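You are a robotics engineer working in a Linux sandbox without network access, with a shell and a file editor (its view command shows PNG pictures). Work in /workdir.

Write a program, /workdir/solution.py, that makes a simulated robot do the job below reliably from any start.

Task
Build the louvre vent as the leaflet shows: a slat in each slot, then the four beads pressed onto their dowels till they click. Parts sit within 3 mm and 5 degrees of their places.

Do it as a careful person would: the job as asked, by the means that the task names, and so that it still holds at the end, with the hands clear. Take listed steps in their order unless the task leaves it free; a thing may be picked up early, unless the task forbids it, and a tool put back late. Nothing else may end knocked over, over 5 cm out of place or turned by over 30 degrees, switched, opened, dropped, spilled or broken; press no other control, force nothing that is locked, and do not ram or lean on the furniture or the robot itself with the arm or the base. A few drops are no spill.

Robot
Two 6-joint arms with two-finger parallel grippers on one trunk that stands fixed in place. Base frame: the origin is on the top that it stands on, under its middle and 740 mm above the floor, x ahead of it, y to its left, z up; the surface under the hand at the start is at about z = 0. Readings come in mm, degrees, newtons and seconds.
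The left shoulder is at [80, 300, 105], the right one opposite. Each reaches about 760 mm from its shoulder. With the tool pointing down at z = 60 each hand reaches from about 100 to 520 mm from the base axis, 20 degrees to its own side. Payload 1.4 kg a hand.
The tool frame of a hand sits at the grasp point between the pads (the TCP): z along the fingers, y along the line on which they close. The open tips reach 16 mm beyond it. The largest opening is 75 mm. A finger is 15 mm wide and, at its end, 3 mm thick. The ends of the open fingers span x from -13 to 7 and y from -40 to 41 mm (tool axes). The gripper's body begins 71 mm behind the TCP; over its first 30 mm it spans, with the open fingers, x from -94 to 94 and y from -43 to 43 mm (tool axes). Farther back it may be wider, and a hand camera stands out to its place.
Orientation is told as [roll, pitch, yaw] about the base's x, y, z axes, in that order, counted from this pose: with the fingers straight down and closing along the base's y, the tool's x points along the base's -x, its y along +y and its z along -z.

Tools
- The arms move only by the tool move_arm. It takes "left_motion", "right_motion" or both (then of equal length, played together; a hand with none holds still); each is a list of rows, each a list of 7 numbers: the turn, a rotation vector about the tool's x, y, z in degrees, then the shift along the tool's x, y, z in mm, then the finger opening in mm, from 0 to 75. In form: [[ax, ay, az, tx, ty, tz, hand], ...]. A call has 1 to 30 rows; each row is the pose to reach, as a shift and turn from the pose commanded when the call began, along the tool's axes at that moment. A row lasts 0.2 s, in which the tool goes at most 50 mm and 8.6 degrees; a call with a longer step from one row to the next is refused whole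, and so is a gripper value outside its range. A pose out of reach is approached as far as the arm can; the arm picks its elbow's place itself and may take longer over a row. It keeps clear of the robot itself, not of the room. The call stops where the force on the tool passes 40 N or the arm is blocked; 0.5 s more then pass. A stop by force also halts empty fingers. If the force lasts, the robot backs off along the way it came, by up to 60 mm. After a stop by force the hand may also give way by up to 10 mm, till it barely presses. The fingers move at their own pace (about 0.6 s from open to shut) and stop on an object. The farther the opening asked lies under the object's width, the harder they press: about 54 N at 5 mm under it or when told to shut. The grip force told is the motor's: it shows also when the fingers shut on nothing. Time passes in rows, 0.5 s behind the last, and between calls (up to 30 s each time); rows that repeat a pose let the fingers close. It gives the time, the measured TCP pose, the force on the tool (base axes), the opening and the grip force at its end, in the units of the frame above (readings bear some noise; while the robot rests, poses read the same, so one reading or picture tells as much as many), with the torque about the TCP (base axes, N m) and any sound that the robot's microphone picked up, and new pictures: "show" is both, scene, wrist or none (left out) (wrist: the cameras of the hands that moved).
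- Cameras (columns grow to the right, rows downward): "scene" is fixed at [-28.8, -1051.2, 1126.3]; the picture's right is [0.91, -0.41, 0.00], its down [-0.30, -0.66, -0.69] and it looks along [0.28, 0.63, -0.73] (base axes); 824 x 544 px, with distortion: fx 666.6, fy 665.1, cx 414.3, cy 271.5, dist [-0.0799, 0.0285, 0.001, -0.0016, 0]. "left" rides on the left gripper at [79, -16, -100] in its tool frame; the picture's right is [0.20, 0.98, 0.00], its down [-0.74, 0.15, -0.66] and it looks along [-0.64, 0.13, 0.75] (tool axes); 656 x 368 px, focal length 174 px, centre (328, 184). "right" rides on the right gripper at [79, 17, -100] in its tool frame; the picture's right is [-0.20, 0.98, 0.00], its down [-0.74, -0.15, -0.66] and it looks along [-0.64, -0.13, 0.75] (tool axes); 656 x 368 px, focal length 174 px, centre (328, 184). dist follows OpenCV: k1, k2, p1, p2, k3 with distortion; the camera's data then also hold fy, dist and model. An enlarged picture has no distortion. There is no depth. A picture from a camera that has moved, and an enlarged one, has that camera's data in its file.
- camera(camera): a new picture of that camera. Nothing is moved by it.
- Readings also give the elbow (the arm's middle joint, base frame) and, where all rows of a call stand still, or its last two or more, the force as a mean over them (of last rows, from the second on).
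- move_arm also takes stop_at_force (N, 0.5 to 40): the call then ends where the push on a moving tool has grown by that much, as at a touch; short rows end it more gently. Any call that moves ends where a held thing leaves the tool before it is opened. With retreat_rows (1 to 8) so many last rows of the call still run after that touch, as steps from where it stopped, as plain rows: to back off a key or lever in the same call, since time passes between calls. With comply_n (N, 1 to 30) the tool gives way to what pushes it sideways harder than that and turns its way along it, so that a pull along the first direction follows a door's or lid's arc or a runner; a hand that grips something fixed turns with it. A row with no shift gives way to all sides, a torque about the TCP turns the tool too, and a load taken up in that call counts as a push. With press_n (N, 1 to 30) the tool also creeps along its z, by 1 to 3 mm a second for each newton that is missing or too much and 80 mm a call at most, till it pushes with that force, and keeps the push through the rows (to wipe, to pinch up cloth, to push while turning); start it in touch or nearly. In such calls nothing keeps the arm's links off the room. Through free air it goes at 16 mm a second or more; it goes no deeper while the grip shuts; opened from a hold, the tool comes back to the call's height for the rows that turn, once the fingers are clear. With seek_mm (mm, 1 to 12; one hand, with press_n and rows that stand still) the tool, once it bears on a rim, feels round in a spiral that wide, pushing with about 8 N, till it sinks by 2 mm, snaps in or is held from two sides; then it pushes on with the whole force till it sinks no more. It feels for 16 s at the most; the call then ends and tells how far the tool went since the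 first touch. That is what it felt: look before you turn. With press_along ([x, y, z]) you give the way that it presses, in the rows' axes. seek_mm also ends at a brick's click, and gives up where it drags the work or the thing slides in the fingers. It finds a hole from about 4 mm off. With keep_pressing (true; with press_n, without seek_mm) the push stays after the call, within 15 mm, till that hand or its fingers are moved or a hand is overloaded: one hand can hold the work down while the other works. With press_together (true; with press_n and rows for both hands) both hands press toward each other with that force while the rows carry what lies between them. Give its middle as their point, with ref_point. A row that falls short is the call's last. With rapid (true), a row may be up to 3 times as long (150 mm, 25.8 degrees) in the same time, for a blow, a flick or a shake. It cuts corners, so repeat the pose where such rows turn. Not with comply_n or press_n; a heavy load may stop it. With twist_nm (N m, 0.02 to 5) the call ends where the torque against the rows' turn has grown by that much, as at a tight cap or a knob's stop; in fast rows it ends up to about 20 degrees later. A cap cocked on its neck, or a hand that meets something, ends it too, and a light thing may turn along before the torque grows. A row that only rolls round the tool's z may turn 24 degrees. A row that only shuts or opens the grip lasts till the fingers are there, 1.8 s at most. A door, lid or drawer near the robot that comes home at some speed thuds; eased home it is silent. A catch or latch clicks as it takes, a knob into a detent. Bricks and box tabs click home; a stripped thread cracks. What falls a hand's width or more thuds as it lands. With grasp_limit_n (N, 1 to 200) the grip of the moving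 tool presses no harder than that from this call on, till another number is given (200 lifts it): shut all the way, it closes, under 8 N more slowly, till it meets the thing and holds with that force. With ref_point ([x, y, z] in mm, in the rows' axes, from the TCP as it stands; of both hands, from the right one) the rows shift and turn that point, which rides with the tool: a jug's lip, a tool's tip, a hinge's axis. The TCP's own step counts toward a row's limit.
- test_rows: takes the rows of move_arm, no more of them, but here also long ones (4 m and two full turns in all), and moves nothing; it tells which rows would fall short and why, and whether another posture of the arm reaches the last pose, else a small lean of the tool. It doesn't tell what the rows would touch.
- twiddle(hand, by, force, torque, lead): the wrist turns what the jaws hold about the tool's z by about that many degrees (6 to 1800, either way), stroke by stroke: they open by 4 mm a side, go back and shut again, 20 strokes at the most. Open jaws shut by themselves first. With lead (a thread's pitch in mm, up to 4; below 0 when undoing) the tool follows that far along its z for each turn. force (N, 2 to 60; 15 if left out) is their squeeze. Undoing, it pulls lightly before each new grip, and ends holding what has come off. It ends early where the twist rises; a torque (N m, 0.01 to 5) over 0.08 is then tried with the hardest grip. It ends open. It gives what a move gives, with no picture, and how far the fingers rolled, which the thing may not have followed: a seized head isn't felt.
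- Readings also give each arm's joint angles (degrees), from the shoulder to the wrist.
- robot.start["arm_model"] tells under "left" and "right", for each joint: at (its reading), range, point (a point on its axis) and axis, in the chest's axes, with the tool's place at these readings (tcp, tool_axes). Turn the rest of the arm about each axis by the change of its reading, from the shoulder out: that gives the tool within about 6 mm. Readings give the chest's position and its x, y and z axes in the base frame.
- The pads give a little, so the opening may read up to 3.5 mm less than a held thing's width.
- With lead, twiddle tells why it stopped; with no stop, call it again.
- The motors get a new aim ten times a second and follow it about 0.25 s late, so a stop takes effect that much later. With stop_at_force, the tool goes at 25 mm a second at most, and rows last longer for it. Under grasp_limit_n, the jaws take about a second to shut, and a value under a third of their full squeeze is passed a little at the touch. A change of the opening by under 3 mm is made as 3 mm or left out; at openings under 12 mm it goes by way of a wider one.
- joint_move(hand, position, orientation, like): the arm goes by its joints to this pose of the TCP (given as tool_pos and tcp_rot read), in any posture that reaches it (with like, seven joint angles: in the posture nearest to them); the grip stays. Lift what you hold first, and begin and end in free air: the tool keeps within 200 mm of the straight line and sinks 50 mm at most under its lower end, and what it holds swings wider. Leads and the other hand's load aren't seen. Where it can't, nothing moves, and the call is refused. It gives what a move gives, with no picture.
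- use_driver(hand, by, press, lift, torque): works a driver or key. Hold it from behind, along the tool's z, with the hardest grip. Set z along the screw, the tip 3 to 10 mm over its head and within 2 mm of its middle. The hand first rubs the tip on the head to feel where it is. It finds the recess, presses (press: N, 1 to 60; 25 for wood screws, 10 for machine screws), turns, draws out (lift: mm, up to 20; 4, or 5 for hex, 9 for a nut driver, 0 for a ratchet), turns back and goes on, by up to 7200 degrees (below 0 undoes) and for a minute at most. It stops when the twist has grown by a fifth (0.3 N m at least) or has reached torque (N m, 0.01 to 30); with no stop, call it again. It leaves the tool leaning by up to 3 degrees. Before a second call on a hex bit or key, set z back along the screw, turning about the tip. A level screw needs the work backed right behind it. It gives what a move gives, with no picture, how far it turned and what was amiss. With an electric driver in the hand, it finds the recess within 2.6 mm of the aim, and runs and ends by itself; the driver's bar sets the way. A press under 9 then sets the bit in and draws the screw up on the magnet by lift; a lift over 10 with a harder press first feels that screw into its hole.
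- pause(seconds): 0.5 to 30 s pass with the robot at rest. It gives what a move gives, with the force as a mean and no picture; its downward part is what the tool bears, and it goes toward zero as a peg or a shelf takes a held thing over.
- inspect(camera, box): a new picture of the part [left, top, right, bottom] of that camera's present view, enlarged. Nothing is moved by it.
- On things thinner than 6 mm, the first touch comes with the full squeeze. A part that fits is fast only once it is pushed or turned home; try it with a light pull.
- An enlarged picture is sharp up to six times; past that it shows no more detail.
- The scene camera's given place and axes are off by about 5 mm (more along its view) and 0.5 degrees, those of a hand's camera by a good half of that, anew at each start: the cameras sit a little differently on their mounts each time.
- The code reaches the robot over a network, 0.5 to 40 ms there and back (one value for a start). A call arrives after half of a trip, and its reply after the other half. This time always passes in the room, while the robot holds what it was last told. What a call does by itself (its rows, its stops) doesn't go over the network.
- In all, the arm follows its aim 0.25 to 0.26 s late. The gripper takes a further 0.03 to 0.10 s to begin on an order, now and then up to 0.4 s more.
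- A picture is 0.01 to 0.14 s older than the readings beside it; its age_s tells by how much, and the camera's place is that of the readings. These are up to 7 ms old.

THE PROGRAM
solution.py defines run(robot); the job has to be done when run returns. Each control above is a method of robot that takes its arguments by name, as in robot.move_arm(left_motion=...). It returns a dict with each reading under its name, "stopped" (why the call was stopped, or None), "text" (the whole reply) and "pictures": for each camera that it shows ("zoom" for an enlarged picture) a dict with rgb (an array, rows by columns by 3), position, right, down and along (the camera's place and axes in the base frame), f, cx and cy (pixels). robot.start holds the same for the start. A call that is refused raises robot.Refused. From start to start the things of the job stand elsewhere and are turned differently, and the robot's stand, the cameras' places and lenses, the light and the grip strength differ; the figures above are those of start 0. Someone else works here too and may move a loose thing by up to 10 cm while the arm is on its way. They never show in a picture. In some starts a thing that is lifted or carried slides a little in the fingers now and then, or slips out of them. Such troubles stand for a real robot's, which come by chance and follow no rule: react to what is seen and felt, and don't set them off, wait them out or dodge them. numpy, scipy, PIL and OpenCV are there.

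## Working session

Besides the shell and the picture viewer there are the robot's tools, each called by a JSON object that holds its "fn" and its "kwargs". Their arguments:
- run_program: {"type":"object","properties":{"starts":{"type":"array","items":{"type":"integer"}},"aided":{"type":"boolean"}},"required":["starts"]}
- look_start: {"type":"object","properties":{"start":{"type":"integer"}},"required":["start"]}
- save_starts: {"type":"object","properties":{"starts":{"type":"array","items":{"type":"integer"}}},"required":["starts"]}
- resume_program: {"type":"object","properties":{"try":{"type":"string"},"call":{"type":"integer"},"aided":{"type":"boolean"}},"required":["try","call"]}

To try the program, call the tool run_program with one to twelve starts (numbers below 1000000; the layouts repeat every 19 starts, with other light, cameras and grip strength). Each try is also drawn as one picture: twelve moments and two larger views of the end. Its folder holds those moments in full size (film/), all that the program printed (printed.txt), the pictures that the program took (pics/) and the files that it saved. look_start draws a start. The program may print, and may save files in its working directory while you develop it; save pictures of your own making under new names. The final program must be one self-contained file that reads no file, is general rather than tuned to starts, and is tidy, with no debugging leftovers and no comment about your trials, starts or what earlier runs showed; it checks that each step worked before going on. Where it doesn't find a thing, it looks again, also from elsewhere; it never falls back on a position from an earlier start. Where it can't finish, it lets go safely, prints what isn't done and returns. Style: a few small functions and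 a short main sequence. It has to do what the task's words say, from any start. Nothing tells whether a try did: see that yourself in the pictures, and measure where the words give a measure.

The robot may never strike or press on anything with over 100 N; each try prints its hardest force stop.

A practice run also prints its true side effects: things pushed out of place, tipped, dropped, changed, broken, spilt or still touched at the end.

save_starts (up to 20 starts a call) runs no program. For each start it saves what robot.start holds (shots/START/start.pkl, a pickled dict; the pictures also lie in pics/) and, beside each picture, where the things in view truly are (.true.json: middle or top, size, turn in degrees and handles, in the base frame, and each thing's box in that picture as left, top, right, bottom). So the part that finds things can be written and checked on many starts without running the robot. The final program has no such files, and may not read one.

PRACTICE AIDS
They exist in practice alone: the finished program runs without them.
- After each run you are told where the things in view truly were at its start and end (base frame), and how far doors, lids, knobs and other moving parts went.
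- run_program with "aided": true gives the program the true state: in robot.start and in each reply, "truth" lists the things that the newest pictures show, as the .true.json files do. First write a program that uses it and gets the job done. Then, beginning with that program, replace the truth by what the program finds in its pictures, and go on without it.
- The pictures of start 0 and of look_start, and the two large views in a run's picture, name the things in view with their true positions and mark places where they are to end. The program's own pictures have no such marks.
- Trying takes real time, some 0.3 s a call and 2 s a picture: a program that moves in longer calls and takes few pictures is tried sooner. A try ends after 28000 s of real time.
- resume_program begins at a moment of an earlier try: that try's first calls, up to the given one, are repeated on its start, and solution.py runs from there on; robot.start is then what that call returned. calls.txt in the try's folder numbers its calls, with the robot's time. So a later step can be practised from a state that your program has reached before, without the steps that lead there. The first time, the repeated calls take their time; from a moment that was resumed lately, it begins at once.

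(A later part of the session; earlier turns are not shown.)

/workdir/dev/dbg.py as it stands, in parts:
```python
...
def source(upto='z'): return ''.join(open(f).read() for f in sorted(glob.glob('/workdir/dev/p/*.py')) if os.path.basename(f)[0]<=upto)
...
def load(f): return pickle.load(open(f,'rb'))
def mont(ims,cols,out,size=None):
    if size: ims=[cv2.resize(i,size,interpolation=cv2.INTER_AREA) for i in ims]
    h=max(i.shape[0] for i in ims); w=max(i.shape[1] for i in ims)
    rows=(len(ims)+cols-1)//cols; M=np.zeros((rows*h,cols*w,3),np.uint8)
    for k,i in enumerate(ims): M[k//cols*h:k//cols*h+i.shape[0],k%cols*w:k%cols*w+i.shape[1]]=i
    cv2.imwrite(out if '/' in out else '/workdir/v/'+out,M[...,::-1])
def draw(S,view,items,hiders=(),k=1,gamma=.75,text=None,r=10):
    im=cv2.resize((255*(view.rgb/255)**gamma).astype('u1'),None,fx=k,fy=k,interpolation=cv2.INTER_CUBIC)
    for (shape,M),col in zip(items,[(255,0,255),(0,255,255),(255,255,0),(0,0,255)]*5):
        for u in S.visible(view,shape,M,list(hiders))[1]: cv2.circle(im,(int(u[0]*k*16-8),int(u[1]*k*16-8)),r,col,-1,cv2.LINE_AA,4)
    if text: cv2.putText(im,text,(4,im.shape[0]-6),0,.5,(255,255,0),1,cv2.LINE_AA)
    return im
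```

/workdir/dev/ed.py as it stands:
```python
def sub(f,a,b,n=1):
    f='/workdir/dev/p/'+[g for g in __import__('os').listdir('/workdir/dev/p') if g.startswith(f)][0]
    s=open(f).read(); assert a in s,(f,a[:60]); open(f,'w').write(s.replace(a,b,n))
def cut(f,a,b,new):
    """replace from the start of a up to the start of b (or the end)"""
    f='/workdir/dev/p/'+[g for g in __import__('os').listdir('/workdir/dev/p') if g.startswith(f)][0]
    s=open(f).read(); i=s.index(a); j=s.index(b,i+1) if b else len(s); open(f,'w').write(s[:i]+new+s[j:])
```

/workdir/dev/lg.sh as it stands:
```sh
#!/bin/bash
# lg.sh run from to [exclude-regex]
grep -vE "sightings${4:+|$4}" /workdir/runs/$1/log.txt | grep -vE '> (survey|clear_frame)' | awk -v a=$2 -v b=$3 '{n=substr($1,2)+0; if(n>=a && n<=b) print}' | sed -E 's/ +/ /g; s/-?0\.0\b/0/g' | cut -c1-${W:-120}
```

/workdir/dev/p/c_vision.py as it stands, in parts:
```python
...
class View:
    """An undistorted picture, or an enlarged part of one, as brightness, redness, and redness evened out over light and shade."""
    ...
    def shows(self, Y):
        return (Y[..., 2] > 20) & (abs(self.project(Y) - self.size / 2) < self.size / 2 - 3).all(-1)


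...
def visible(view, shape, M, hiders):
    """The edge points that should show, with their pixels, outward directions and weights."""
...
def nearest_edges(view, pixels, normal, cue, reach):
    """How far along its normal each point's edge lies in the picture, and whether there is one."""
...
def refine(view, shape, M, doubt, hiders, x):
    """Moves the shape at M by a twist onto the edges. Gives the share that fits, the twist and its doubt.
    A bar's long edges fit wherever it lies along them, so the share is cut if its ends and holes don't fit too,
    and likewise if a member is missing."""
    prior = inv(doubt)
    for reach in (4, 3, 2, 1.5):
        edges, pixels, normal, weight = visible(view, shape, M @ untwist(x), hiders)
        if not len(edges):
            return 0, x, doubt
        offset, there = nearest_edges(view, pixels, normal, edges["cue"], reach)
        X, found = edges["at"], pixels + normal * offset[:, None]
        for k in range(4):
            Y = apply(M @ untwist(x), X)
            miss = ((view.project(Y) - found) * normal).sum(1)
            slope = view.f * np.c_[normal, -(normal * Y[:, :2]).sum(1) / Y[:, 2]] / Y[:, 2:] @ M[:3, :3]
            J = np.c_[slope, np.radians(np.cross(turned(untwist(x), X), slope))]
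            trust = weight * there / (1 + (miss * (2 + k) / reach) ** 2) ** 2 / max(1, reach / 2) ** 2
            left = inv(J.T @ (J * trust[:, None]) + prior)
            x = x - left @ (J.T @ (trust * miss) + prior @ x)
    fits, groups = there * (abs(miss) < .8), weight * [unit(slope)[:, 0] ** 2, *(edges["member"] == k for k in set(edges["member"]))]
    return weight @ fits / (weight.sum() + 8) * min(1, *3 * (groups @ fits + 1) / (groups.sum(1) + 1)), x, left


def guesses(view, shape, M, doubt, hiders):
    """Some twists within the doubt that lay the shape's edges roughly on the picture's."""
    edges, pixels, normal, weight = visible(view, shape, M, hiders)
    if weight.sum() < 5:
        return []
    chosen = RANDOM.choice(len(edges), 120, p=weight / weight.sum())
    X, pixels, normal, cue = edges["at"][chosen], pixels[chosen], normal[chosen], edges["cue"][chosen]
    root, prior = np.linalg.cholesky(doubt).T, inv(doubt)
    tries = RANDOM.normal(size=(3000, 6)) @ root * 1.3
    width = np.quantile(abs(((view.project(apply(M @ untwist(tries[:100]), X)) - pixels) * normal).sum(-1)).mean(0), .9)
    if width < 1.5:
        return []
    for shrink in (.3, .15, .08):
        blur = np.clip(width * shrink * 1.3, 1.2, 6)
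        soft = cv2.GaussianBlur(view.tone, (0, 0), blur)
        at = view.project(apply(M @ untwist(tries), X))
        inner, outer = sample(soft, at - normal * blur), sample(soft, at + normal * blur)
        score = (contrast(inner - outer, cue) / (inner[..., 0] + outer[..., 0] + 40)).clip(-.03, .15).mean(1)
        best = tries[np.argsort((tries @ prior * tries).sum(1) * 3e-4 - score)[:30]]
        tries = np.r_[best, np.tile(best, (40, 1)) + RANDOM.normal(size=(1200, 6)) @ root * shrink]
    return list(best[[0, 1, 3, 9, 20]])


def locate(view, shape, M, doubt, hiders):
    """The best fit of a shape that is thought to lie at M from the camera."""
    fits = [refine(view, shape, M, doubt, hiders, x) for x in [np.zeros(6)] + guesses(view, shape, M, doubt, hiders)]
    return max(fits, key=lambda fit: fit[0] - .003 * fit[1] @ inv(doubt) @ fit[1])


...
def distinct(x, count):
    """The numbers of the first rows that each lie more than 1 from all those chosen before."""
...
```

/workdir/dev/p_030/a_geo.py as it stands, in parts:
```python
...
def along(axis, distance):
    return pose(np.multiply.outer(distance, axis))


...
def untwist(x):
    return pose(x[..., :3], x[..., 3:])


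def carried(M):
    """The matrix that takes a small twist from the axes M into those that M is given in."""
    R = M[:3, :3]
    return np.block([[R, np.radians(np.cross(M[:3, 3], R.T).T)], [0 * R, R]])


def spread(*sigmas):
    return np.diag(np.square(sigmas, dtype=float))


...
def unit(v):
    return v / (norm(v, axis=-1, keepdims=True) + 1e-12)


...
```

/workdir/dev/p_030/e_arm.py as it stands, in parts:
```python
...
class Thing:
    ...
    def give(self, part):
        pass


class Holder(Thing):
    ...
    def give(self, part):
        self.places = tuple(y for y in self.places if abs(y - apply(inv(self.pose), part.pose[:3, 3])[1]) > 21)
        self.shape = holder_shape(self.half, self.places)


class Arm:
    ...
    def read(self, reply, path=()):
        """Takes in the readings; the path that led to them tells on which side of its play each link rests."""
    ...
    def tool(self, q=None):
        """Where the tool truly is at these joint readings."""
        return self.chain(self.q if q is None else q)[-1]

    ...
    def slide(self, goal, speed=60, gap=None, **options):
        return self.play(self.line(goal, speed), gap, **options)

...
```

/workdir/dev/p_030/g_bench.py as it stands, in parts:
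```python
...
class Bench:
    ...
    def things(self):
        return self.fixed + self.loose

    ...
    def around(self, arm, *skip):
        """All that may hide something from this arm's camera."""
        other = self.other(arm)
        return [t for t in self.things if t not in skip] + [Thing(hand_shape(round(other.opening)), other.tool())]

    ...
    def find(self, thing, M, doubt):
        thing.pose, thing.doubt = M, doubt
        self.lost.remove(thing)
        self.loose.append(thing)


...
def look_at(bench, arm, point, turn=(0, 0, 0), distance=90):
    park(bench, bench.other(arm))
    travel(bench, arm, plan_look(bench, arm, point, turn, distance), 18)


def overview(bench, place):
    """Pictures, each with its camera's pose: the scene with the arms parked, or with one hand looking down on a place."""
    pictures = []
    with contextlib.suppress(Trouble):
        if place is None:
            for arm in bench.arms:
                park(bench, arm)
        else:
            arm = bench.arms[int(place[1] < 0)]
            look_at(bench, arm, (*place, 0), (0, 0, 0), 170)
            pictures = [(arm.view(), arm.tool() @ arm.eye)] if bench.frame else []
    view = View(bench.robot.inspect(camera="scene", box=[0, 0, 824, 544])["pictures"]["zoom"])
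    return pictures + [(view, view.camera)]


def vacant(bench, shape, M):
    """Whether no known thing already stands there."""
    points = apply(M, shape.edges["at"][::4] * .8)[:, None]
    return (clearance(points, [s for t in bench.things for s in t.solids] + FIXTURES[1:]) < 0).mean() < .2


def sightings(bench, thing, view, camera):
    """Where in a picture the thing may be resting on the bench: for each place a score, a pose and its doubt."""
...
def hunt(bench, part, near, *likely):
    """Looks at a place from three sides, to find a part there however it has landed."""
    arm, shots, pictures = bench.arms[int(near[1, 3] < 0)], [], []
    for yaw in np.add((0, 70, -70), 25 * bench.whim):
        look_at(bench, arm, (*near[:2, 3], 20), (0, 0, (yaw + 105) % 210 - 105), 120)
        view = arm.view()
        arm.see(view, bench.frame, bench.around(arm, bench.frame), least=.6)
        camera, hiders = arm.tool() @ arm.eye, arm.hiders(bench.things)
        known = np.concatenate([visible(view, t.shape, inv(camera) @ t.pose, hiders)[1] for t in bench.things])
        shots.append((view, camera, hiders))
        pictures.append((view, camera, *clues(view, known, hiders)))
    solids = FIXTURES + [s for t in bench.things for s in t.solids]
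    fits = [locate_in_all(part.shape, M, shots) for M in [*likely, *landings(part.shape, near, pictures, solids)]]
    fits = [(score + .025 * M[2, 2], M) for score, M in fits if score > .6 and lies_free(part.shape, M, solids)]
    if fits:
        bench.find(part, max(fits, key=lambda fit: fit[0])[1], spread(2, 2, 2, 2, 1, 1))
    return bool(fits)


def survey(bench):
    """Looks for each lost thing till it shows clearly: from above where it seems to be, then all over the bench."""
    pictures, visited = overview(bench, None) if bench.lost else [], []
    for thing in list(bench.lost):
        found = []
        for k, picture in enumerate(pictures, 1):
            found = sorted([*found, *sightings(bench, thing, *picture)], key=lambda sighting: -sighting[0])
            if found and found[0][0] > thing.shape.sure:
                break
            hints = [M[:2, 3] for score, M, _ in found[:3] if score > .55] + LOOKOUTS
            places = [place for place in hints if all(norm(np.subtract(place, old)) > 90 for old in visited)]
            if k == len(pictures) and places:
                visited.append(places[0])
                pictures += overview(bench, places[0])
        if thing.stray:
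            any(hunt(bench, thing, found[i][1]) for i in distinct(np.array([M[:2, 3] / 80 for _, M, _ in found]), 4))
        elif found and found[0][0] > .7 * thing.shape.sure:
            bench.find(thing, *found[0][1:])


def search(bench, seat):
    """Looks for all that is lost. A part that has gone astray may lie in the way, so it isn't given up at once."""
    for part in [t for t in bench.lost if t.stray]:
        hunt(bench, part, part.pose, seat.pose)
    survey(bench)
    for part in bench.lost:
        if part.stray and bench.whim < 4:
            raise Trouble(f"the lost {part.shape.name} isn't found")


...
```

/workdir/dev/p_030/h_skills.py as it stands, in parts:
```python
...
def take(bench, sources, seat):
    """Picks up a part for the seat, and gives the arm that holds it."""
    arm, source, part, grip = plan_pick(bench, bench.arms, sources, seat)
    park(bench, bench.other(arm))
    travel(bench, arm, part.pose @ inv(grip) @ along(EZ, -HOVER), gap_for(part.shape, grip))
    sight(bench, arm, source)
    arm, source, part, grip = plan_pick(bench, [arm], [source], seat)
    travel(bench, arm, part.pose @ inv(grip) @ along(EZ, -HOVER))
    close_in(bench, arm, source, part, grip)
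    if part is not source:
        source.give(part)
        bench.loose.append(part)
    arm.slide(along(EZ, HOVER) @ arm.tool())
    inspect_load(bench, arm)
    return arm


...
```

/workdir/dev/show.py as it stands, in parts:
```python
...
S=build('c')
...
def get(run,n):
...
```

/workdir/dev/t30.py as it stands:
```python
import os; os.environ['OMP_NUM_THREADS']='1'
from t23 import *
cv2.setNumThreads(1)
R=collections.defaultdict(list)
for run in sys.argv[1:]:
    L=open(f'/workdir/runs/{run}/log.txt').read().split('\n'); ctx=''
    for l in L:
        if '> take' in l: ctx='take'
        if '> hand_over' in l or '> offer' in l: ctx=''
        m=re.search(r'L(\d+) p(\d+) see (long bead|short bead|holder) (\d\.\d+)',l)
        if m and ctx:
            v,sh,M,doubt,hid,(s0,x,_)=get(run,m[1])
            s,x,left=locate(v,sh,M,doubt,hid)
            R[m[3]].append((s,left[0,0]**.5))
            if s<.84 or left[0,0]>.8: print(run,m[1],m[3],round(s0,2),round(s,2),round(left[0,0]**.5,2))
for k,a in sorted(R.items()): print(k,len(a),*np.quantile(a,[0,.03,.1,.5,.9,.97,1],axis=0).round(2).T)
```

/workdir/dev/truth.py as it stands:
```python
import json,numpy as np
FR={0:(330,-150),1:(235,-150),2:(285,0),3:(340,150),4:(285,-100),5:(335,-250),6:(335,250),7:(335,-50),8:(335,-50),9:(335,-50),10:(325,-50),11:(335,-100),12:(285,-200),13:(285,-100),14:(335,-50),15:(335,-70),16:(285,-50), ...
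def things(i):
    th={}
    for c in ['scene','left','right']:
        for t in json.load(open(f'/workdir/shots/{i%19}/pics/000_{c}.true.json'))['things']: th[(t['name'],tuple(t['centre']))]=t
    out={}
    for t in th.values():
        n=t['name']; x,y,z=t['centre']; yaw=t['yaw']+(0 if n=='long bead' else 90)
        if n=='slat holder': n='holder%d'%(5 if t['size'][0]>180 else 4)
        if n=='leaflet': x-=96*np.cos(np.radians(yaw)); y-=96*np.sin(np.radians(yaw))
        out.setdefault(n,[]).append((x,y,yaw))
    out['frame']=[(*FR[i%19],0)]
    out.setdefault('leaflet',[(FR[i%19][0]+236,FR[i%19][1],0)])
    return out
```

View /workdir/v/a.png

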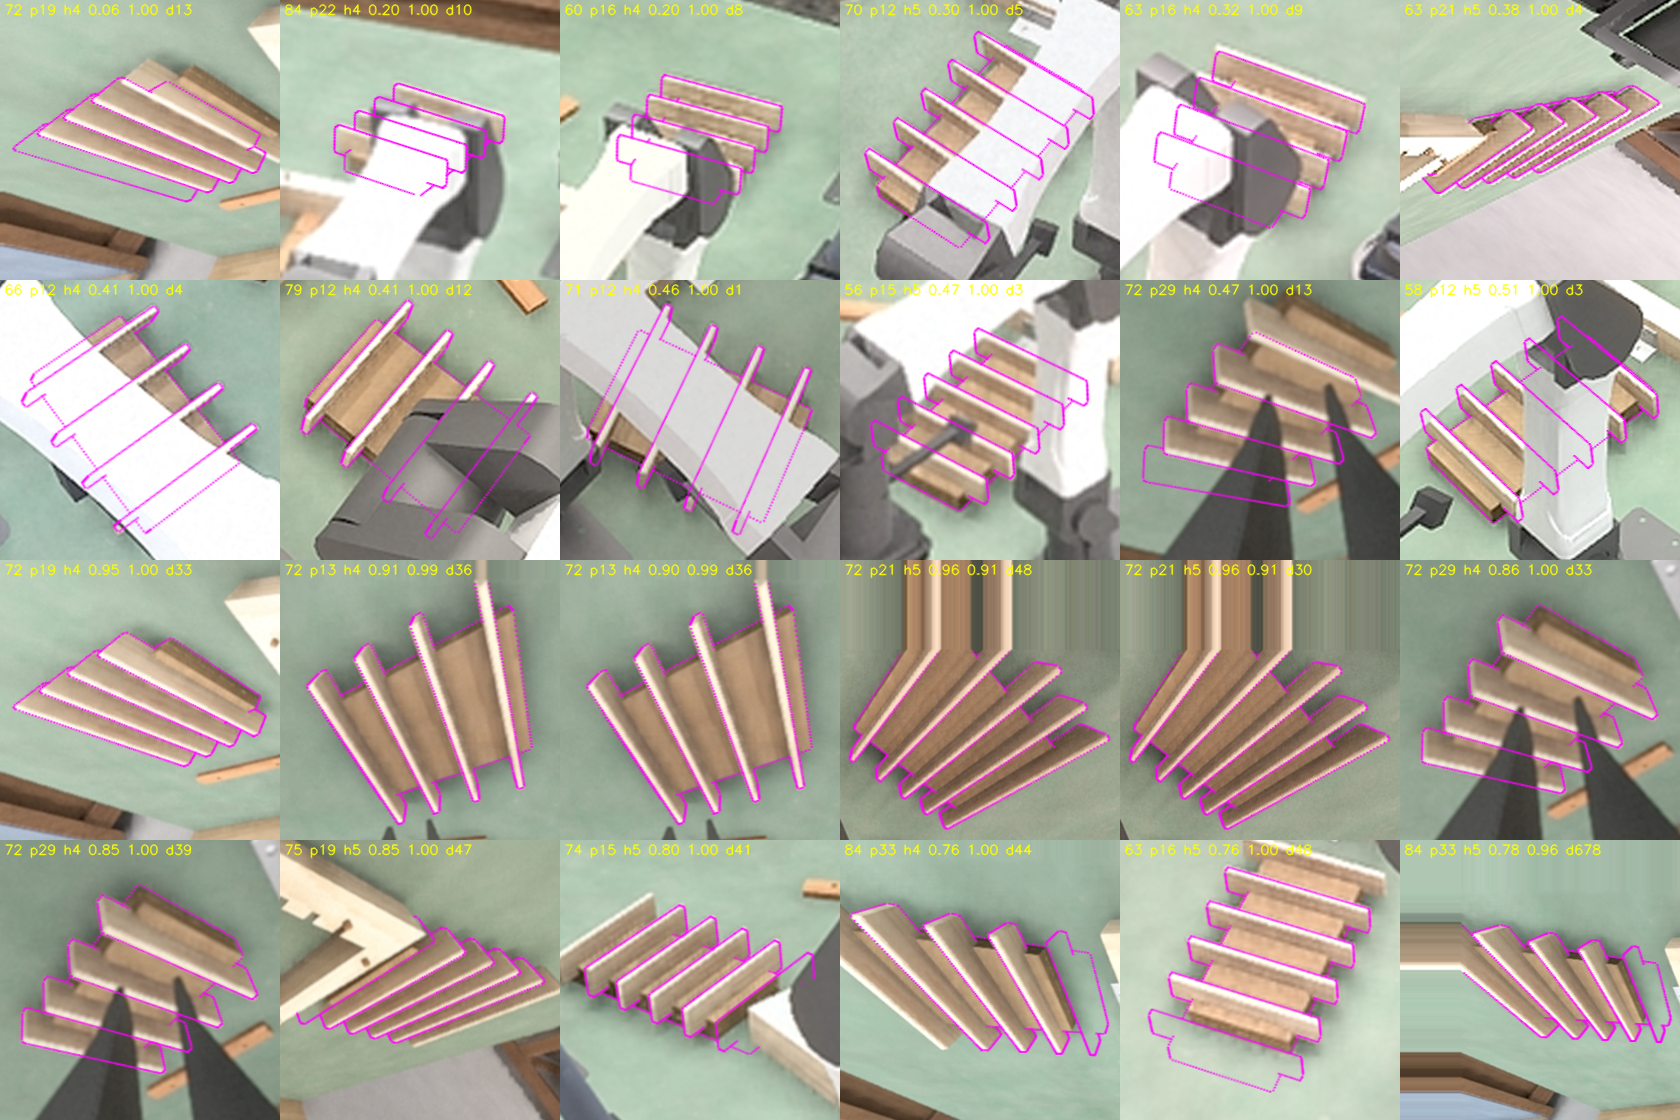

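```bash
cd /workdir/dev; cat > /tmp/f.py <<'E'
from feas import *
import show,re
cv2.setNumThreads(1)
def shares(v,sh,M,hid):
    e,px,n,w=visible(v,sh,M,hid); off,there=nearest_edges(v,px,n,e['cue'],1.5); f=there*(abs(off)<.8)
    G=w*[e['member']==k for k in set(e['member'])]
    return w@f/(w.sum()+8),((G@f+1)/(G.sum(1)+1)).min(),((G@f+4)/(G.sum(1)+4)).min()
C=[c for c in load('/tmp/s1.pkl')+load('/tmp/s2.pkl') if c[2] in('h5','h4')]
O=load('/tmp/o_h.pkl')
def pic(run,i):
    p=load(f'/workdir/runs/{run}/ov/p{i}.pkl'); return View({**p,'rgb':cv2.imdecode(p['rgb'],1)})
T,F=[],[]
for n,o in enumerate(O):
    if o[5]<.6 or o[0]=='030_start72': continue
    run,k,name,cam,M,rest,hid,j,d=C[n]; v=pic(run,k); sh=Holder(int(name[1])).shape
    own=carried(inv(rest)); doubt=own@spread(3,3,2.6,.4,.4,1.5)@own.T
    s,x,_=locate(v,sh,inv(cam)@M@rest,doubt,hid); r=shares(v,sh,inv(cam)@M@rest@untwist(x),hid)
    (T if d<20 else F).append(r)
    if d>=20 and o[6]>.7: print(run,k,name,round(d),np.array(r),round(o[6],2))
print('true',len(T),np.quantile(T,[0,.02,.1,.25,.5],axis=0).T)
T=[]
for run in sorted(os.listdir('/workdir/runs')):
    if run[:3] not in('026','030') or run[-2:] in('77','73'): continue
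    for m in re.finditer(r'L(\d+) p(\d+) see holder (\d\.\d+)',open(f'/workdir/runs/{run}/log.txt').read()):
        v,sh,M,doubt,hid,(s0,x0,_)=show.get(run,m[1])
        if s0>.7:
            T.append(shares(v,sh,M@untwist(x0),hid))
            if T[-1][1]<.55: print(run,m[1],np.array(T[-1]))
print('sight',len(T),np.quantile(T,[0,.02,.1,.25,.5],axis=0).T)
E
PYTHONPATH=.:$PYTHONPATH python3 /tmp/f.py
```

```text
026_start56 26 h5 44 [0.77 0.33 0.37] 0.94
026_start56 26 h5 84 [0.69 0.32 0.37] 0.87
026_start56 36 h5 46 [0.73 0.29 0.32] 0.72
026_start58 31 h4 22 [0.67 0.55 0.57] 0.94
026_start63 16 h5 48 [0.76 0.41 0.46] 1.0
026_start64 21 h5 44 [0.77 0.28 0.32] 1.0
026_start65 21 h5 48 [0.79 0.28 0.39] 1.0
030_start61 12 h5 999 [0.74 0.32 0.39] 1.0
030_start61 12 h4 36 [0.69 0.29 0.37] 1.0
030_start68 19 h5 20 [0.6  0.26 0.3 ] 0.99
030_start71 23 h4 43 [0.74 0.27 0.32] 0.72
030_start71 25 h5 21 [0.96 0.96 0.96] 1.0
030_start74 15 h5 41 [0.8  0.34 0.4 ] 1.0
030_start74 15 h5 22 [0.91 0.85 0.87] 1.0
030_start75 19 h5 47 [0.85 0.44 0.47] 1.0
030_start76 23 h5 23 [0.97 0.98 0.98] 1.0
030_start77 15 h5 51 [0.62 0.36 0.45] 1.0
030_start84 33 h5 678 [0.79 0.31 0.34] 0.96
030_start84 33 h4 44 [0.76 0.34 0.37] 1.0
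true 224 [[0.35 0.63 0.82 0.9  0.94]
 [0.2  0.4  0.62 0.84 0.91]
 [0.28 0.46 0.65 0.85 0.91]]
sight 396 [[0.79 0.87 0.9  0.93 0.94]
 [0.6  0.71 0.83 0.9  0.95]
 [0.62 0.72 0.83 0.91 0.95]]
```

```bash
cd /workdir/dev; cat > /tmp/e.py <<'E'
from ed import *
cut('c','''    fits, groups = there''','''

def guesses''','''    fits = there * (abs(miss) < .8)
    members = [weight * (edges["member"] == k) for k in set(edges["member"]) - {0}]
    crosswise, *members = [(group @ fits + 1) / (group.sum() + 1) for group in (weight * unit(slope)[:, 0] ** 2, *members)]
    return weight @ fits / (weight.sum() + 8) * min(1, 3 * crosswise, 1.6 * min(members, default=1)), x, left
''')
sub('g','''            look_at(bench, arm, (*place, 0), (0, 0, 0), 170)
            pictures = [(arm.view(), arm.tool() @ arm.eye)] if bench.frame else []
''','''            look_at(bench, arm, (*place, 0), (0, 0, 0), 170)
            pictures = [snapshot(bench, arm)] if bench.frame else []
''')
sub('g','''def overview(bench, place):''','''def snapshot(bench, arm):
    """A hand's picture with its camera's pose, which the frame corrects if it shows."""
    view = arm.view()
    arm.see(view, bench.frame, bench.around(arm, bench.frame), least=.6)
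    return view, arm.tool() @ arm.eye


def overview(bench, place):''')
sub('g','''        view = arm.view()
        arm.see(view, bench.frame, bench.around(arm, bench.frame), least=.6)
        camera, hiders = arm.tool() @ arm.eye, arm.hiders(bench.things)
''','''        (view, camera), hiders = snapshot(bench, arm), arm.hiders(bench.things)
''')
cut('g','def survey(bench):','def search(','''def apart(found, count):
    """The poses of the best sightings that each lie at a place of their own."""
    return [found[i][1] for i in distinct(np.array([M[:2, 3] / 80 for _, M, _ in found]), count)]


def scan(bench, thing, pictures, visited):
    """Looks for a thing till it shows clearly: from above where it seems to be, then all over. Gives the sightings, best first."""
    found = []
    for k, picture in enumerate(pictures, 1):
        found = sorted([*found, *sightings(bench, thing, *picture)], key=lambda sighting: -sighting[0])
        if found and found[0][0] > thing.shape.sure:
            break
        hints = [M[:2, 3] for M in apart([sighting for sighting in found if sighting[0] > .4], 3)] + LOOKOUTS
        places = [place for place in hints if all(norm(np.subtract(place, old)) > 90 for old in visited)]
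        if k == len(pictures) and places:
            visited.append(places[0])
            pictures += overview(bench, places[0])
    return found


def survey(bench):
    """Looks for the lost things. Those that don't show clearly get the likeliest places that the others leave."""
    pictures, visited, unsure = overview(bench, None) if bench.lost else [], [], []
    for thing in list(bench.lost):
        found = scan(bench, thing, pictures, visited)
        if found and found[0][0] > thing.shape.sure and not thing.stray:
            bench.find(thing, *found[0][1:])
        else:
            unsure.append((thing, found))
    for thing, found in unsure:
        found = [sighting for sighting in found if vacant(bench, thing.shape, sighting[1])]
        if thing.stray:
            any(hunt(bench, thing, M, M) for M in apart(found, 4))
        elif found and found[0][0] > .7 * thing.shape.sure:
            bench.find(thing, *found[0][1:])


''')
sub('h','''    if part is not source:
        source.give(part)
        bench.loose.append(part)
    arm.slide(along(EZ, HOVER) @ arm.tool())
''','''    lift = HOVER
    if part is not source:
        source.give(part)
        bench.loose.append(part)
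        lift += norm(grip[:3, 3])  # should the slat swing down in the fingers, it must not reach its groove again
    arm.slide(along(EZ, lift) @ arm.tool())
''')
E
PYTHONPATH=.:$PYTHONPATH python3 /tmp/e.py; cat lq.sh; grep -n "TROUBLE\|PRINT" ../runs/030_start84/log.txt; ./lq.sh 030_start84 660 700 | cut -c1-170
```

```text
#!/bin/bash
W=${W:-130} /workdir/dev/lg.sh $1 $2 $3 "locate_in_all" | awk '/see_load/{printf "%s:%s ", $2,($6 ~ /^[0-9]/)?$6:$7; next} /see frame/{printf "F%s ", $6; next} {print}' | cut -c1-190
373:c615    !! TROUBLE take the long bead is not where it was
374:c615   PRINT Trying again: the long bead is not where it was
502:c687    !! TROUBLE offer the short bead doesn't show in the hand
503:c687   PRINT Trying again: the short bead doesn't show in the hand
523:c694   PRINT Trying again: the short bead sat badly in the hand
c660 > drive_home long bead@[253, -36, 51] seat long bead@[253, -35, 46] 1 t2889
F0.87 c662 L910 p167 see long bead 0.74 -0.1 -0.5 -0.7 0.1 0.1 0
c662 = misfit [[-0.1,-0.1],[-0.6,-0.4],[1.4,1.2]]
c662 > press [253, -35, 53, 0, 0, 90] 1 25 t2900
F0.87 c668 STOP stopped in row 13 (left hand): the force on the tool changed by as much as was asked; the commanded pose now l
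c668 TXT heard: snap
F0.89 c671 L913 p169 see long bead 0.88 0.2 -0.6 -2.4 -0.1 0.2 0
c671 = misfit [[0.2,0.2],[-0.7,-0.6],[0,-0.8]]
c671 > fill seat short bead@[329, -212, 46] t2930
c671 > take seat short bead@[329, -212, 46] t2930
c671 = plan_pick right short bead@[549, -274, 6] short bead@[549, -274, 6] [-1, 0, 14, 0, -160, 0]
c675 L914 p170 see short bead 0.90 1.3 1.1 1.7 0.1 -0.1 0.1
c675 = plan_pick right short bead@[550, -273, 6] short bead@[550, -273, 6] [-1, 0, 14, 0, -160, 0]
c677 L915 p171 see short bead 0.90 0.4 0.5 -0.4 0 0 0
L916:0.93 c685 > offer right seat short bead@[329, -212, 46] t2981
L917:0.31 L918:0.31 L919:0.29 L920:0.37 L921:0.23 L922:0.50 L923:0.33 L924:0.09 L925:0.04 c687 !! TROUBLE offer the short bead doesn't show in the hand
c687 PRINT Trying again: the short bead doesn't show in the hand
L926:0.31 L927:0.31 L928:0.31 L929:0.40 L930:0.26 L931:0.21 L932:0.22 L933:0.12 L934:0.04 L935:0.31 L936:0.31 L937:0.29 L938:0.40 L939:0.23 L940:0.16 L941:0.22 L942:0.10 
c694 PRINT Trying again: the short bead sat badly in the hand
c694 > hunt short bead@[470, -360, 6] [470, -360, 6, 0, 0, 60] [329, -212, 46, 0, 0, 0] t3029
F0.75 F0.63 
```

```bash
cd /workdir/dev; python3 - <<'E'
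from show import *
for n in (916,917,918,919,920,922):
    v,sh,M,doubt,hid,(s,x,c)=get('030_start84',n); r=S.locate(v,sh,M,doubt,hid); print(n,v.id if hasattr(v,'id') else '',round(s,2),x,round(r[0],2),r[1])
E
K=1.3 python3 show.py 030_start84 916 917 922 929
```

```text
916  0.93 [-1.12 -0.08 -0.07  0.04 -0.    0.04] 0.94 [-1.16 -0.03 -0.01  0.06  0.1   0.04]
917  0.31 [ 0.1   0.13  0.16  0.06  0.11 -0.05] 0.71 [ 0.15  0.16  0.06 -0.01  0.01 -0.07]
918  0.31 [ 0.06  0.13  0.16  0.04  0.16 -0.07] 0.7 [ 0.15  0.16  0.06 -0.01  0.03 -0.08]
919  0.29 [-0.14  0.16  0.35  0.03  0.2  -0.09] 0.71 [ 0.15  0.16  0.08 -0.    0.01 -0.07]
920  0.37 [-0.79  0.16  0.18  0.06 10.1  -0.07] 0.7 [-0.62  0.17 -0.07  0.01  9.91 -0.05]
922  0.5 [-1.47  0.16  0.1   0.09 20.02 -0.06] 0.72 [-1.4   0.12 -0.26  0.07 19.75 -0.  ]
```

View /workdir/v/a.png

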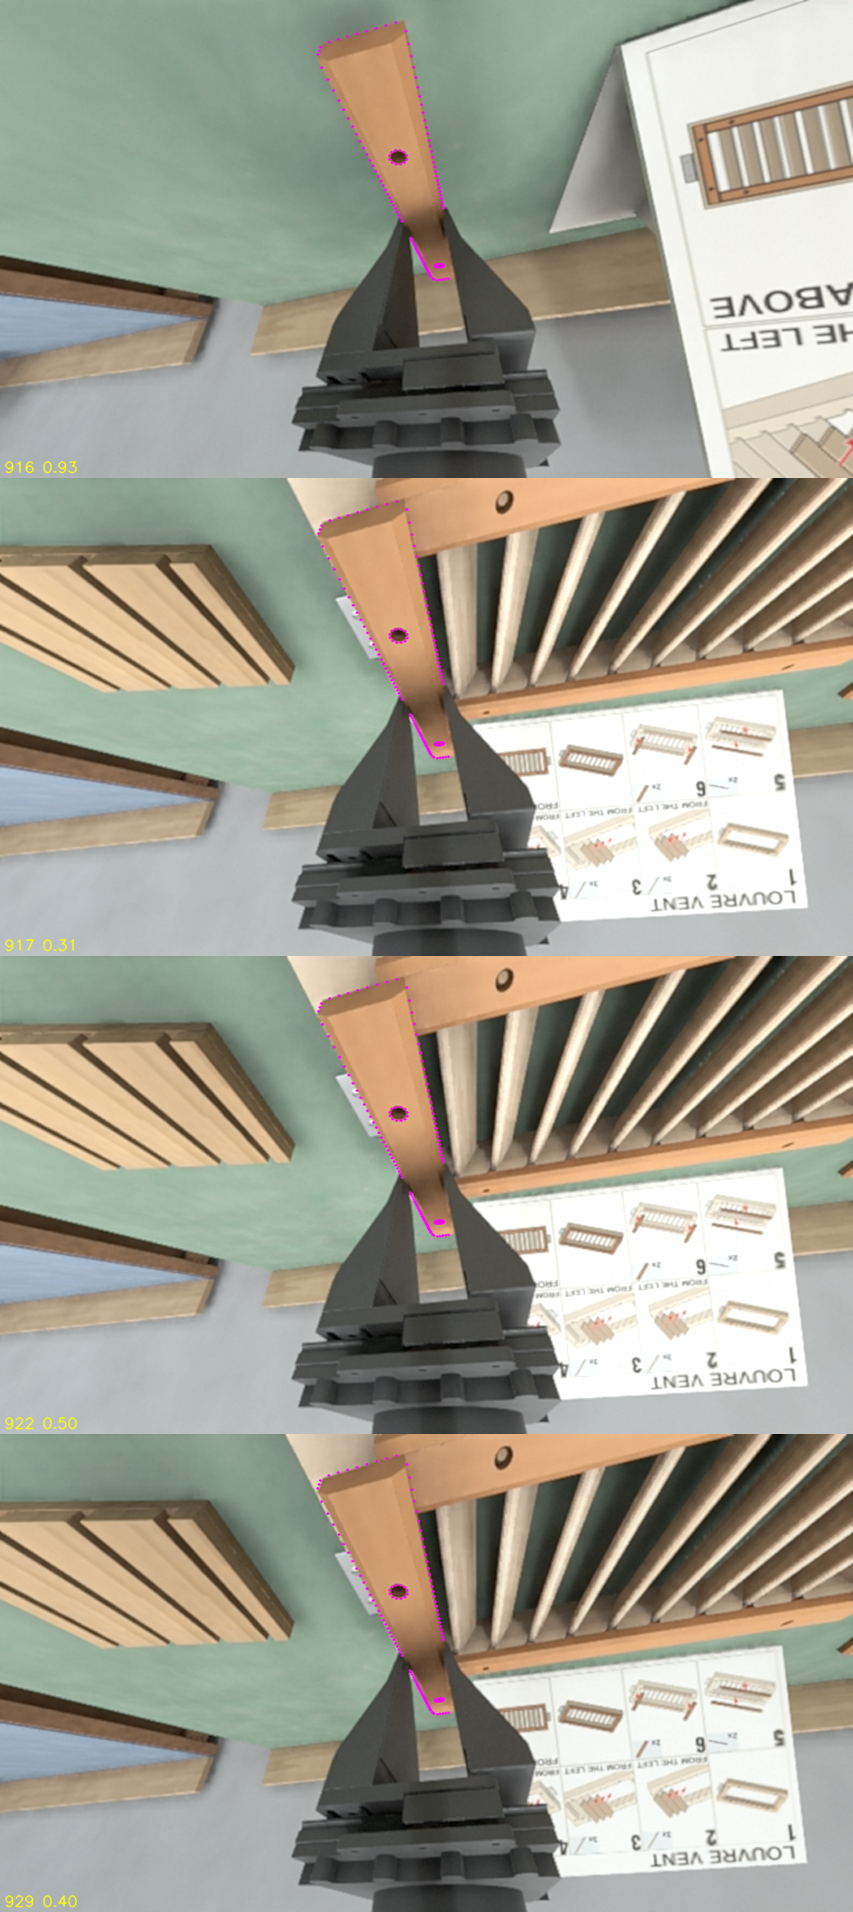

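```bash
cd /workdir/dev; cat t23.py | head -50; echo ---; cat t24.py | head -30; echo ---; cat t29.py | head -30; echo; A=$(cd ../runs; ls -d 026_*); B=$(cd ../runs; ls -d 030_* | grep -v 77); python3 t30.py $A > /tmp/a.txt & python3 t30.py $B > /tmp/b.txt; wait; cat /tmp/a.txt /tmp/b.txt
```

```text
"""Rebuilds the hunts of logged runs: pictures, cameras (from the frame fit) and known things (from the log)."""
from show import *
import dbg,re
S=dbg.build(); globals().update({k:v for k,v in S.__dict__.items() if not k.startswith('__')})
def hunts(run):
    L=open(f'/workdir/runs/{run}/log.txt').read().split('\n')
    for i,l in enumerate(L):
        m=re.search(r'^c(\d+) +> hunt (.*)@(\[.*?\]) seat .*@(\[.*?\])',l)
        if m:
            ids=[int(re.search(r'L(\d+)',x)[1]) for x in L[i+1:i+8] if 'see frame' in x][:3]
            fits=[int(re.search(r'L(\d+)',x)[1]) for x in L[i+1:i+60] if 'locate_in_all' in x][:42]
            yield int(m[1]),m[2],eval(m[3]),eval(m[4]),ids,fits
if __name__=='__main__':
    run=sys.argv[1]
    for h in hunts(run):
        if h[0]==int(sys.argv[2]):
            ims=[]
            for k in range(3):
                v=get(run,h[4][k])[0]; its=[get(run,n) for n in h[5][k+3::6]]
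                ims.append(draw(S,v,[(sh,M@untwist(x)) for _,sh,M,_,_,(s,x,_) in its]))
                print([(round(it[5][0],2),(v.camera@it[2])[:3,3].round().tolist()) for it in its])
            mont(ims,2,'a.png')
---
import os; os.environ['OMP_NUM_THREADS']='1'
from t23 import *
cv2.setNumThreads(1)
D=load('/tmp/hunts.pkl'); sel=[int(a) for a in sys.argv[1:]] or range(len(D)); ims=[]
for i in sel:
    d=D[i]; fr=Shape('frame'); fr.edges,fr.solids=d['edges'],d['solids']; things=[Thing(fr)]; yaw=0
    for n,(x,y,a) in eval(d['txt']):
        M=inv(d['F'])@pose((x,y,6*('bead' in n)),(0,0,a))
        if 'bead' in n: things.append(Thing(LONG_BEAD if 'long' in n else SHORT_BEAD,M))
        if n=='holder' and norm(M[:2,3]-d['near'][:2])<100: yaw=twist(M)[5]
    shots=[(view(d['run'],p),cam,hid) for p,cam,hid in d['shots']]; t0=time.time()
    pics=[(v,c,*clues(v,np.concatenate([visible(v,t.shape,inv(c)@t.pose,h)[1] for t in things]),h)) for v,c,h in shots]
    solids=FIXTURES[:1]+placed(shots[0][1],[s for s in shots[0][2][5:]])
    seat=min(seats_in(pose()),key=lambda s:norm(s.pose[:3,3]-d['seat']))
    fits=[locate_in_all(SLAT,M,shots) for M in [seat.pose]+landings(SLAT,pose(d['near'],(0,0,yaw)),pics,solids)]
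    print(i,f'{time.time()-t0:.0f}s',[round(float(s),2) for s,M in fits],end=' ')
    s,M=max(fits,key=lambda f:f[0]*lies_free(SLAT,f[1],solids)); print(twist(M).round(),flush=True)
    v,c,h=shots[0]; im=draw(S,v,[(SLAT,inv(c)@M)],h,r=6)[0:200,170:470].copy(); cv2.putText(im,f"{i} {s:.2f}",(4,194),0,.5,(255,255,0),1,cv2.LINE_AA); ims.append(im)
mont(ims,6,'a.png')
---
import os; os.environ['OMP_NUM_THREADS']='1'
from t23 import *
cv2.setNumThreads(1)
rng=np.random.default_rng(0); R=collections.defaultdict(list)
for run in sys.argv[1:]:
    L=open(f'/workdir/runs/{run}/log.txt').read().split('\n'); first=False; ctx=''
    for l in L:
        if '> take' in l: first=True; ctx='take'
        if '> hand_over' in l: ctx='ho'; first=True
        if '> offer' in l: ctx='after'; first=False
        m=re.search(r'L(\d+) p(\d+) see (long bead|short bead) (\d\.\d+)',l)
        if m:
            v,sh,M,doubt,hid,(s,x,_)=get(run,m[1]); f=first; first=False
            if s<.7: continue
            s,x,left=locate(v,sh,M,doubt,hid)
            T=M@untwist(x); R[m[3],ctx,f,'true'].append((s,left[0,0]**.5))
            if f and ctx=='take' and left[0,0]>1: print(run,m[1],s,left[0,0]**.5)
            if not f or ctx!='take': continue
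            for d in [(rng.uniform(25,100)*k,rng.normal()*5,0) for k in (-1,1,-1,1)]:
                s2,x2,left=locate(v,sh,T@pose(d),doubt,hid); T2=T@pose(d)@untwist(x2)
                if norm((T2-T)[:3,3])>8 and s2>.65: R[m[3],ctx,f,'alias'].append((s2,left[0,0]**.5))
for k,a in sorted(R.items()): print(k,len(a),*np.quantile(a,[0,.1,.5,.9,.97,1],axis=0).round(2).T)

026_start56 776 long bead 0.41 0.12 8.05
026_start56 1001 short bead 0.85 0.74 0.14
026_start59 117 holder 0.84 0.81 0.09
026_start62 441 long bead 0.72 0.18 1.09
026_start62 442 long bead 0.8 0.19 2.18
026_start62 662 long bead 0.89 0.83 0.48
026_start70 319 holder 0.79 0.79 0.11
holder 216 [0.79 0.88 0.91 0.95 0.97 0.97 0.98] [0.08 0.09 0.09 0.11 0.13 0.15 0.18]
long bead 57 [0.12 0.19 0.85 0.93 0.95 0.95 0.95] [0.19 0.21 0.24 0.34 0.57 1.44 8.05]
short bead 48 [0.74 0.85 0.86 0.91 0.95 0.95 0.95] [0.08 0.08 0.1  0.17 0.31 0.39 0.46]
030_start61 777 long bead 0.89 0.8 0.3
030_start61 778 long bead 0.86 0.82 0.32
030_start61 800 short bead 0.87 0.7 0.11
030_start61 840 short bead 0.87 0.83 0.21
030_start61 841 short bead 0.87 0.83 0.14
030_start71 480 short bead 0.92 0.92 1.04
030_start75 744 long bead 0.67 0.65 0.48
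030_start75 1237 long bead 0.55 0.82 1.04
030_start75 1668 long bead 0.49 0.4 0.79
030_start75 1669 long bead 0.36 0.41 0.91
030_start75 3948 long bead 0.58 0.63 1.54
030_start75 3949 long bead 0.57 0.53 1.22
030_start75 4043 long bead 0.79 0.79 1.14
030_start75 4062 short bead 0.0 0.0 8.19
030_start75 4249 short bead 0.85 0.84 0.1
030_start84 820 long bead 0.26 0.26 8.25
holder 198 [0.85 0.88 0.9  0.94 0.97 0.97 0.98] [0.08 0.09 0.09 0.11 0.14 0.15 0.18]
long bead 53 [0.26 0.4  0.68 0.91 0.95 0.95 0.95] [0.2  0.23 0.26 0.42 0.88 1.36 8.25]
short bead 43 [0.   0.73 0.84 0.9  0.95 0.95 0.95] [0.08 0.09 0.1  0.2  0.5  0.99 8.19]
```

```bash
cd /workdir/dev; cat > /tmp/f.py <<'E'
from show import *
ims=[]
for run,n in (('030_start61',800),('026_start56',1001),('030_start61',777),('030_start75',744)):
    v,sh,M,doubt,hid,(s,x,c)=get(run,n); s,x,_=S.locate(v,sh,M,doubt,hid); M=M@S.untwist(x)
    e,px,nn,w=S.visible(v,sh,M,hid); off,there=S.nearest_edges(v,px,nn,e['cue'],1.5); f=there*(abs(off)<.8)
    c=(px.min(0)+px.max(0))/2; h=(px.max(0)-px.min(0)).max()/2+10; K=210/h
    for im in (draw(S,v,[],k=K),cv2.resize(np.dstack([(v.tone[...,2]*1.8+80).clip(0,255).astype('u1')]*3),None,fx=K,fy=K,interpolation=cv2.INTER_CUBIC)):
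        for u,ok,t in zip(px,f,there): cv2.circle(im,(int(u[0]*K*16-8),int(u[1]*K*16-8)),14,(0,255,0) if ok else (255,0,0) if t else (0,0,255),-1,cv2.LINE_AA,4)
        ims.append(cv2.getRectSubPix(im,(420,420),tuple(c*K)))
mont(ims,4,'a.png')
E
PYTHONPATH=.:$PYTHONPATH python3 /tmp/f.py
```

```text
(no output)
```

View /workdir/v/a.png

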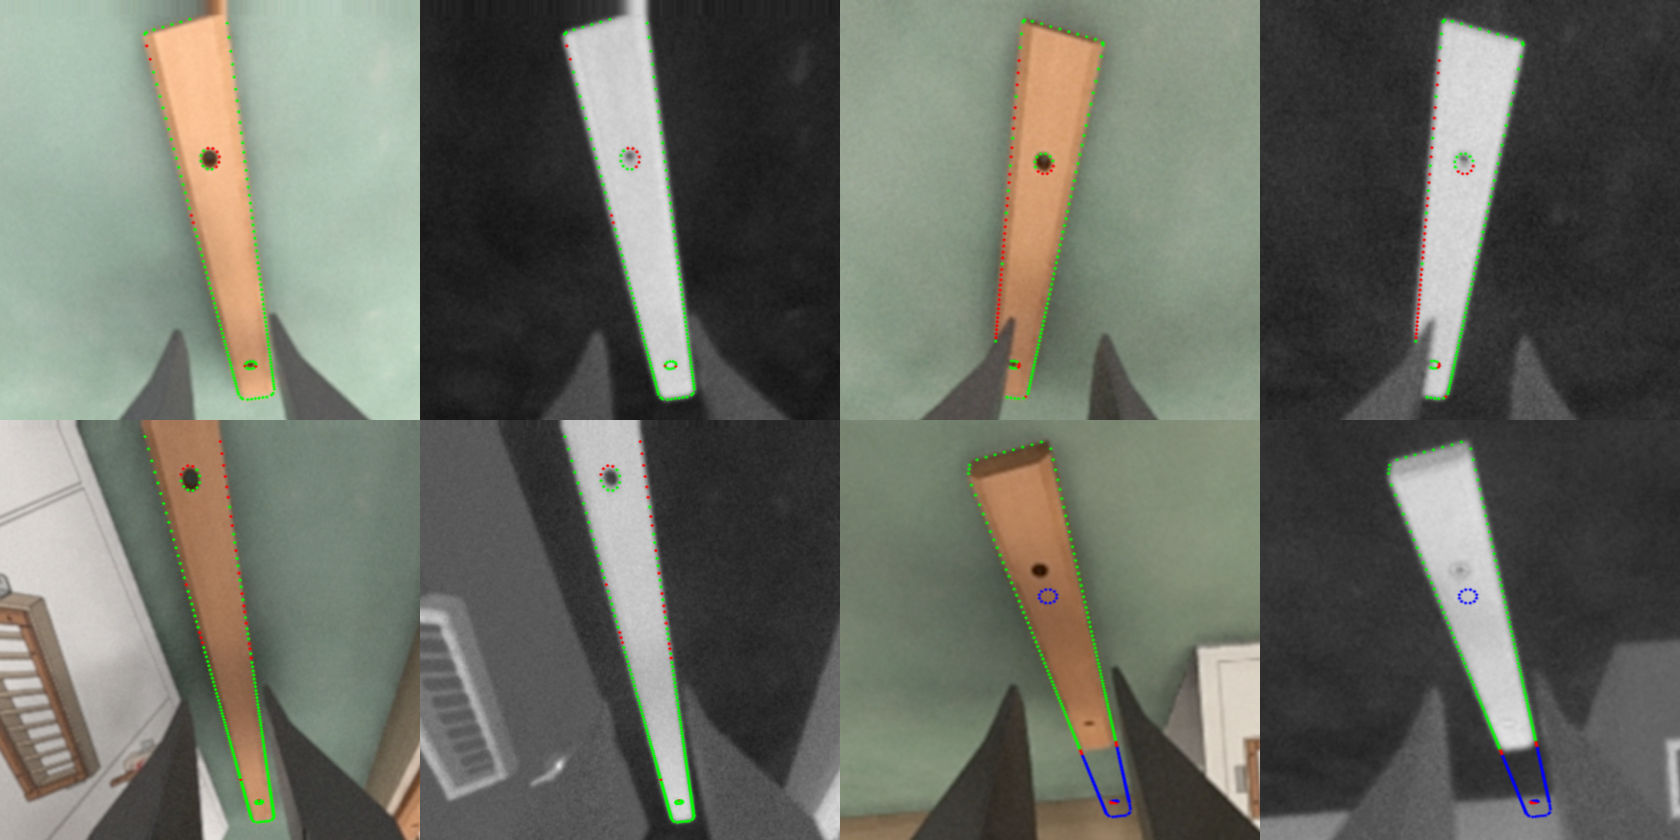

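```bash
cd /workdir/dev; cat > /tmp/e.py <<'E'
import os; os.environ['OMP_NUM_THREADS']='1'
from show import *
import re,collections,copy
cv2.setNumThreads(1)
rng=np.random.default_rng(1); T=collections.defaultdict(list); ne=S.nearest_edges; B=[0]
def ne2(v,p,n,c,r):
    o,t=ne(v,p,n,c,r); return o-B[0]*(c[:,2]>0),t
S.nearest_edges=ne2
for run in sorted(os.listdir('/workdir/runs')):
    if run[:3]!=sys.argv[1]: continue
    ctx=''
    for l in open(f'/workdir/runs/{run}/log.txt'):
        if m:=re.search(r'> (take|hand_over|offer|drive_home)',l): ctx=m[1]
        m=re.search(r'L(\d+) p(\d+) (see|see_load) (long bead|short bead) (\d\.\d+)',l)
        if not m or float(m[5])<.65 or m[3]=='see_load' and rng.random()<.6: continue
        v,sh,M,doubt,hid,(s0,x0,_)=get(run,m[1]); r=[]
        for B[0] in (0,.15,.3,.45):
            a=S.refine(v,sh,M,doubt,hid,x0); r.append((a[0],a[1][2]-x0[2]))
        T[ctx,m[3],m[4]].append(r)
for k,a in sorted(T.items()):
    a=np.array(a); print(k,len(a),'min',a[...,0].min(0),'q10',np.quantile(a[...,0],.1,axis=0),'mean',a[...,0].mean(0),'dz',a[...,1].mean(0))
E
PYTHONPATH=.:$PYTHONPATH python3 /tmp/e.py 026 > /tmp/a.txt & PYTHONPATH=.:$PYTHONPATH python3 /tmp/e.py 030 > /tmp/b.txt; wait; cat /tmp/a.txt /tmp/b.txt
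```

```text
('drive_home', 'see', 'long bead') 42 min [0.54 0.58 0.6  0.57] q10 [0.64 0.66 0.65 0.64] mean [0.84 0.83 0.83 0.81] dz [-0.04 -0.25 -0.44 -0.63]
('drive_home', 'see', 'short bead') 47 min [0.71 0.78 0.79 0.78] q10 [0.78 0.8  0.83 0.82] mean [0.85 0.86 0.87 0.87] dz [ 0.61 -0.14 -0.96 -1.77]
('hand_over', 'see', 'long bead') 2 min [0.68 0.71 0.7  0.72] q10 [0.69 0.72 0.71 0.73] mean [0.71 0.75 0.74 0.75] dz [ 0.76  0.22 -0.22 -0.62]
('hand_over', 'see_load', 'long bead') 1 min [0.82 0.82 0.82 0.68] q10 [0.82 0.82 0.82 0.68] mean [0.82 0.82 0.82 0.68] dz [-0.01  0.06  0.11  0.18]
('offer', 'see_load', 'long bead') 119 min [0.16 0.16 0.13 0.1 ] q10 [0.19 0.19 0.19 0.18] mean [0.61 0.62 0.62 0.62] dz [-0.15 -0.25 -0.32 -0.36]
('offer', 'see_load', 'short bead') 71 min [0.7  0.69 0.7  0.62] q10 [0.76 0.79 0.79 0.77] mean [0.84 0.85 0.85 0.84] dz [ 0.03 -0.08 -0.2  -0.32]
('take', 'see', 'long bead') 56 min [0.19 0.17 0.15 0.13] q10 [0.86 0.87 0.87 0.88] mean [0.89 0.9  0.9  0.9 ] dz [ 0.54 -0.01 -0.6  -1.18]
('take', 'see', 'short bead') 48 min [0.74 0.84 0.87 0.87] q10 [0.86 0.88 0.89 0.89] mean [0.91 0.91 0.92 0.93] dz [ 0.15 -0.16 -0.58 -1.02]
('take', 'see_load', 'long bead') 10 min [0.68 0.73 0.73 0.79] q10 [0.77 0.79 0.78 0.81] mean [0.84 0.86 0.85 0.85] dz [-0.03 -0.01 -0.08 -0.14]
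('take', 'see_load', 'short bead') 12 min [0.85 0.86 0.83 0.82] q10 [0.87 0.87 0.85 0.84] mean [0.9  0.91 0.91 0.9 ] dz [-0.02 -0.15 -0.33 -0.49]
('drive_home', 'see', 'long bead') 40 min [0.59 0.6  0.59 0.61] q10 [0.68 0.69 0.69 0.66] mean [0.83 0.83 0.83 0.81] dz [-0.1  -0.32 -0.5  -0.69]
('drive_home', 'see', 'short bead') 38 min [0.7  0.73 0.77 0.78] q10 [0.79 0.81 0.79 0.8 ] mean [0.85 0.86 0.86 0.86] dz [ 0.76 -0.08 -0.92 -1.74]
('offer', 'see_load', 'long bead') 48 min [0.63 0.65 0.62 0.6 ] q10 [0.68 0.69 0.71 0.7 ] mean [0.77 0.79 0.8  0.79] dz [-0.23 -0.3  -0.34 -0.34]
('offer', 'see_load', 'short bead') 63 min [0.68 0.69 0.68 0.67] q10 [0.71 0.74 0.75 0.75] mean [0.82 0.83 0.83 0.82] dz [-0.01 -0.12 -0.23 -0.35]
('take', 'see', 'long bead') 47 min [0.65 0.66 0.67 0.67] q10 [0.85 0.86 0.87 0.88] mean [0.9  0.91 0.92 0.92] dz [ 0.57  0.01 -0.57 -1.14]
('take', 'see', 'short bead') 42 min [0.7  0.84 0.87 0.87] q10 [0.86 0.87 0.89 0.9 ] mean [0.9  0.91 0.92 0.93] dz [ 0.17 -0.14 -0.52 -0.97]
('take', 'see_load', 'long bead') 11 min [0.6  0.61 0.6  0.61] q10 [0.6  0.61 0.62 0.63] mean [0.83 0.83 0.83 0.83] dz [-0.06 -0.09 -0.15 -0.22]
('take', 'see_load', 'short bead') 8 min [0.87 0.87 0.85 0.89] q10 [0.88 0.88 0.87 0.9 ] mean [0.92 0.92 0.91 0.91] dz [ 0.05 -0.16 -0.38 -0.58]
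```

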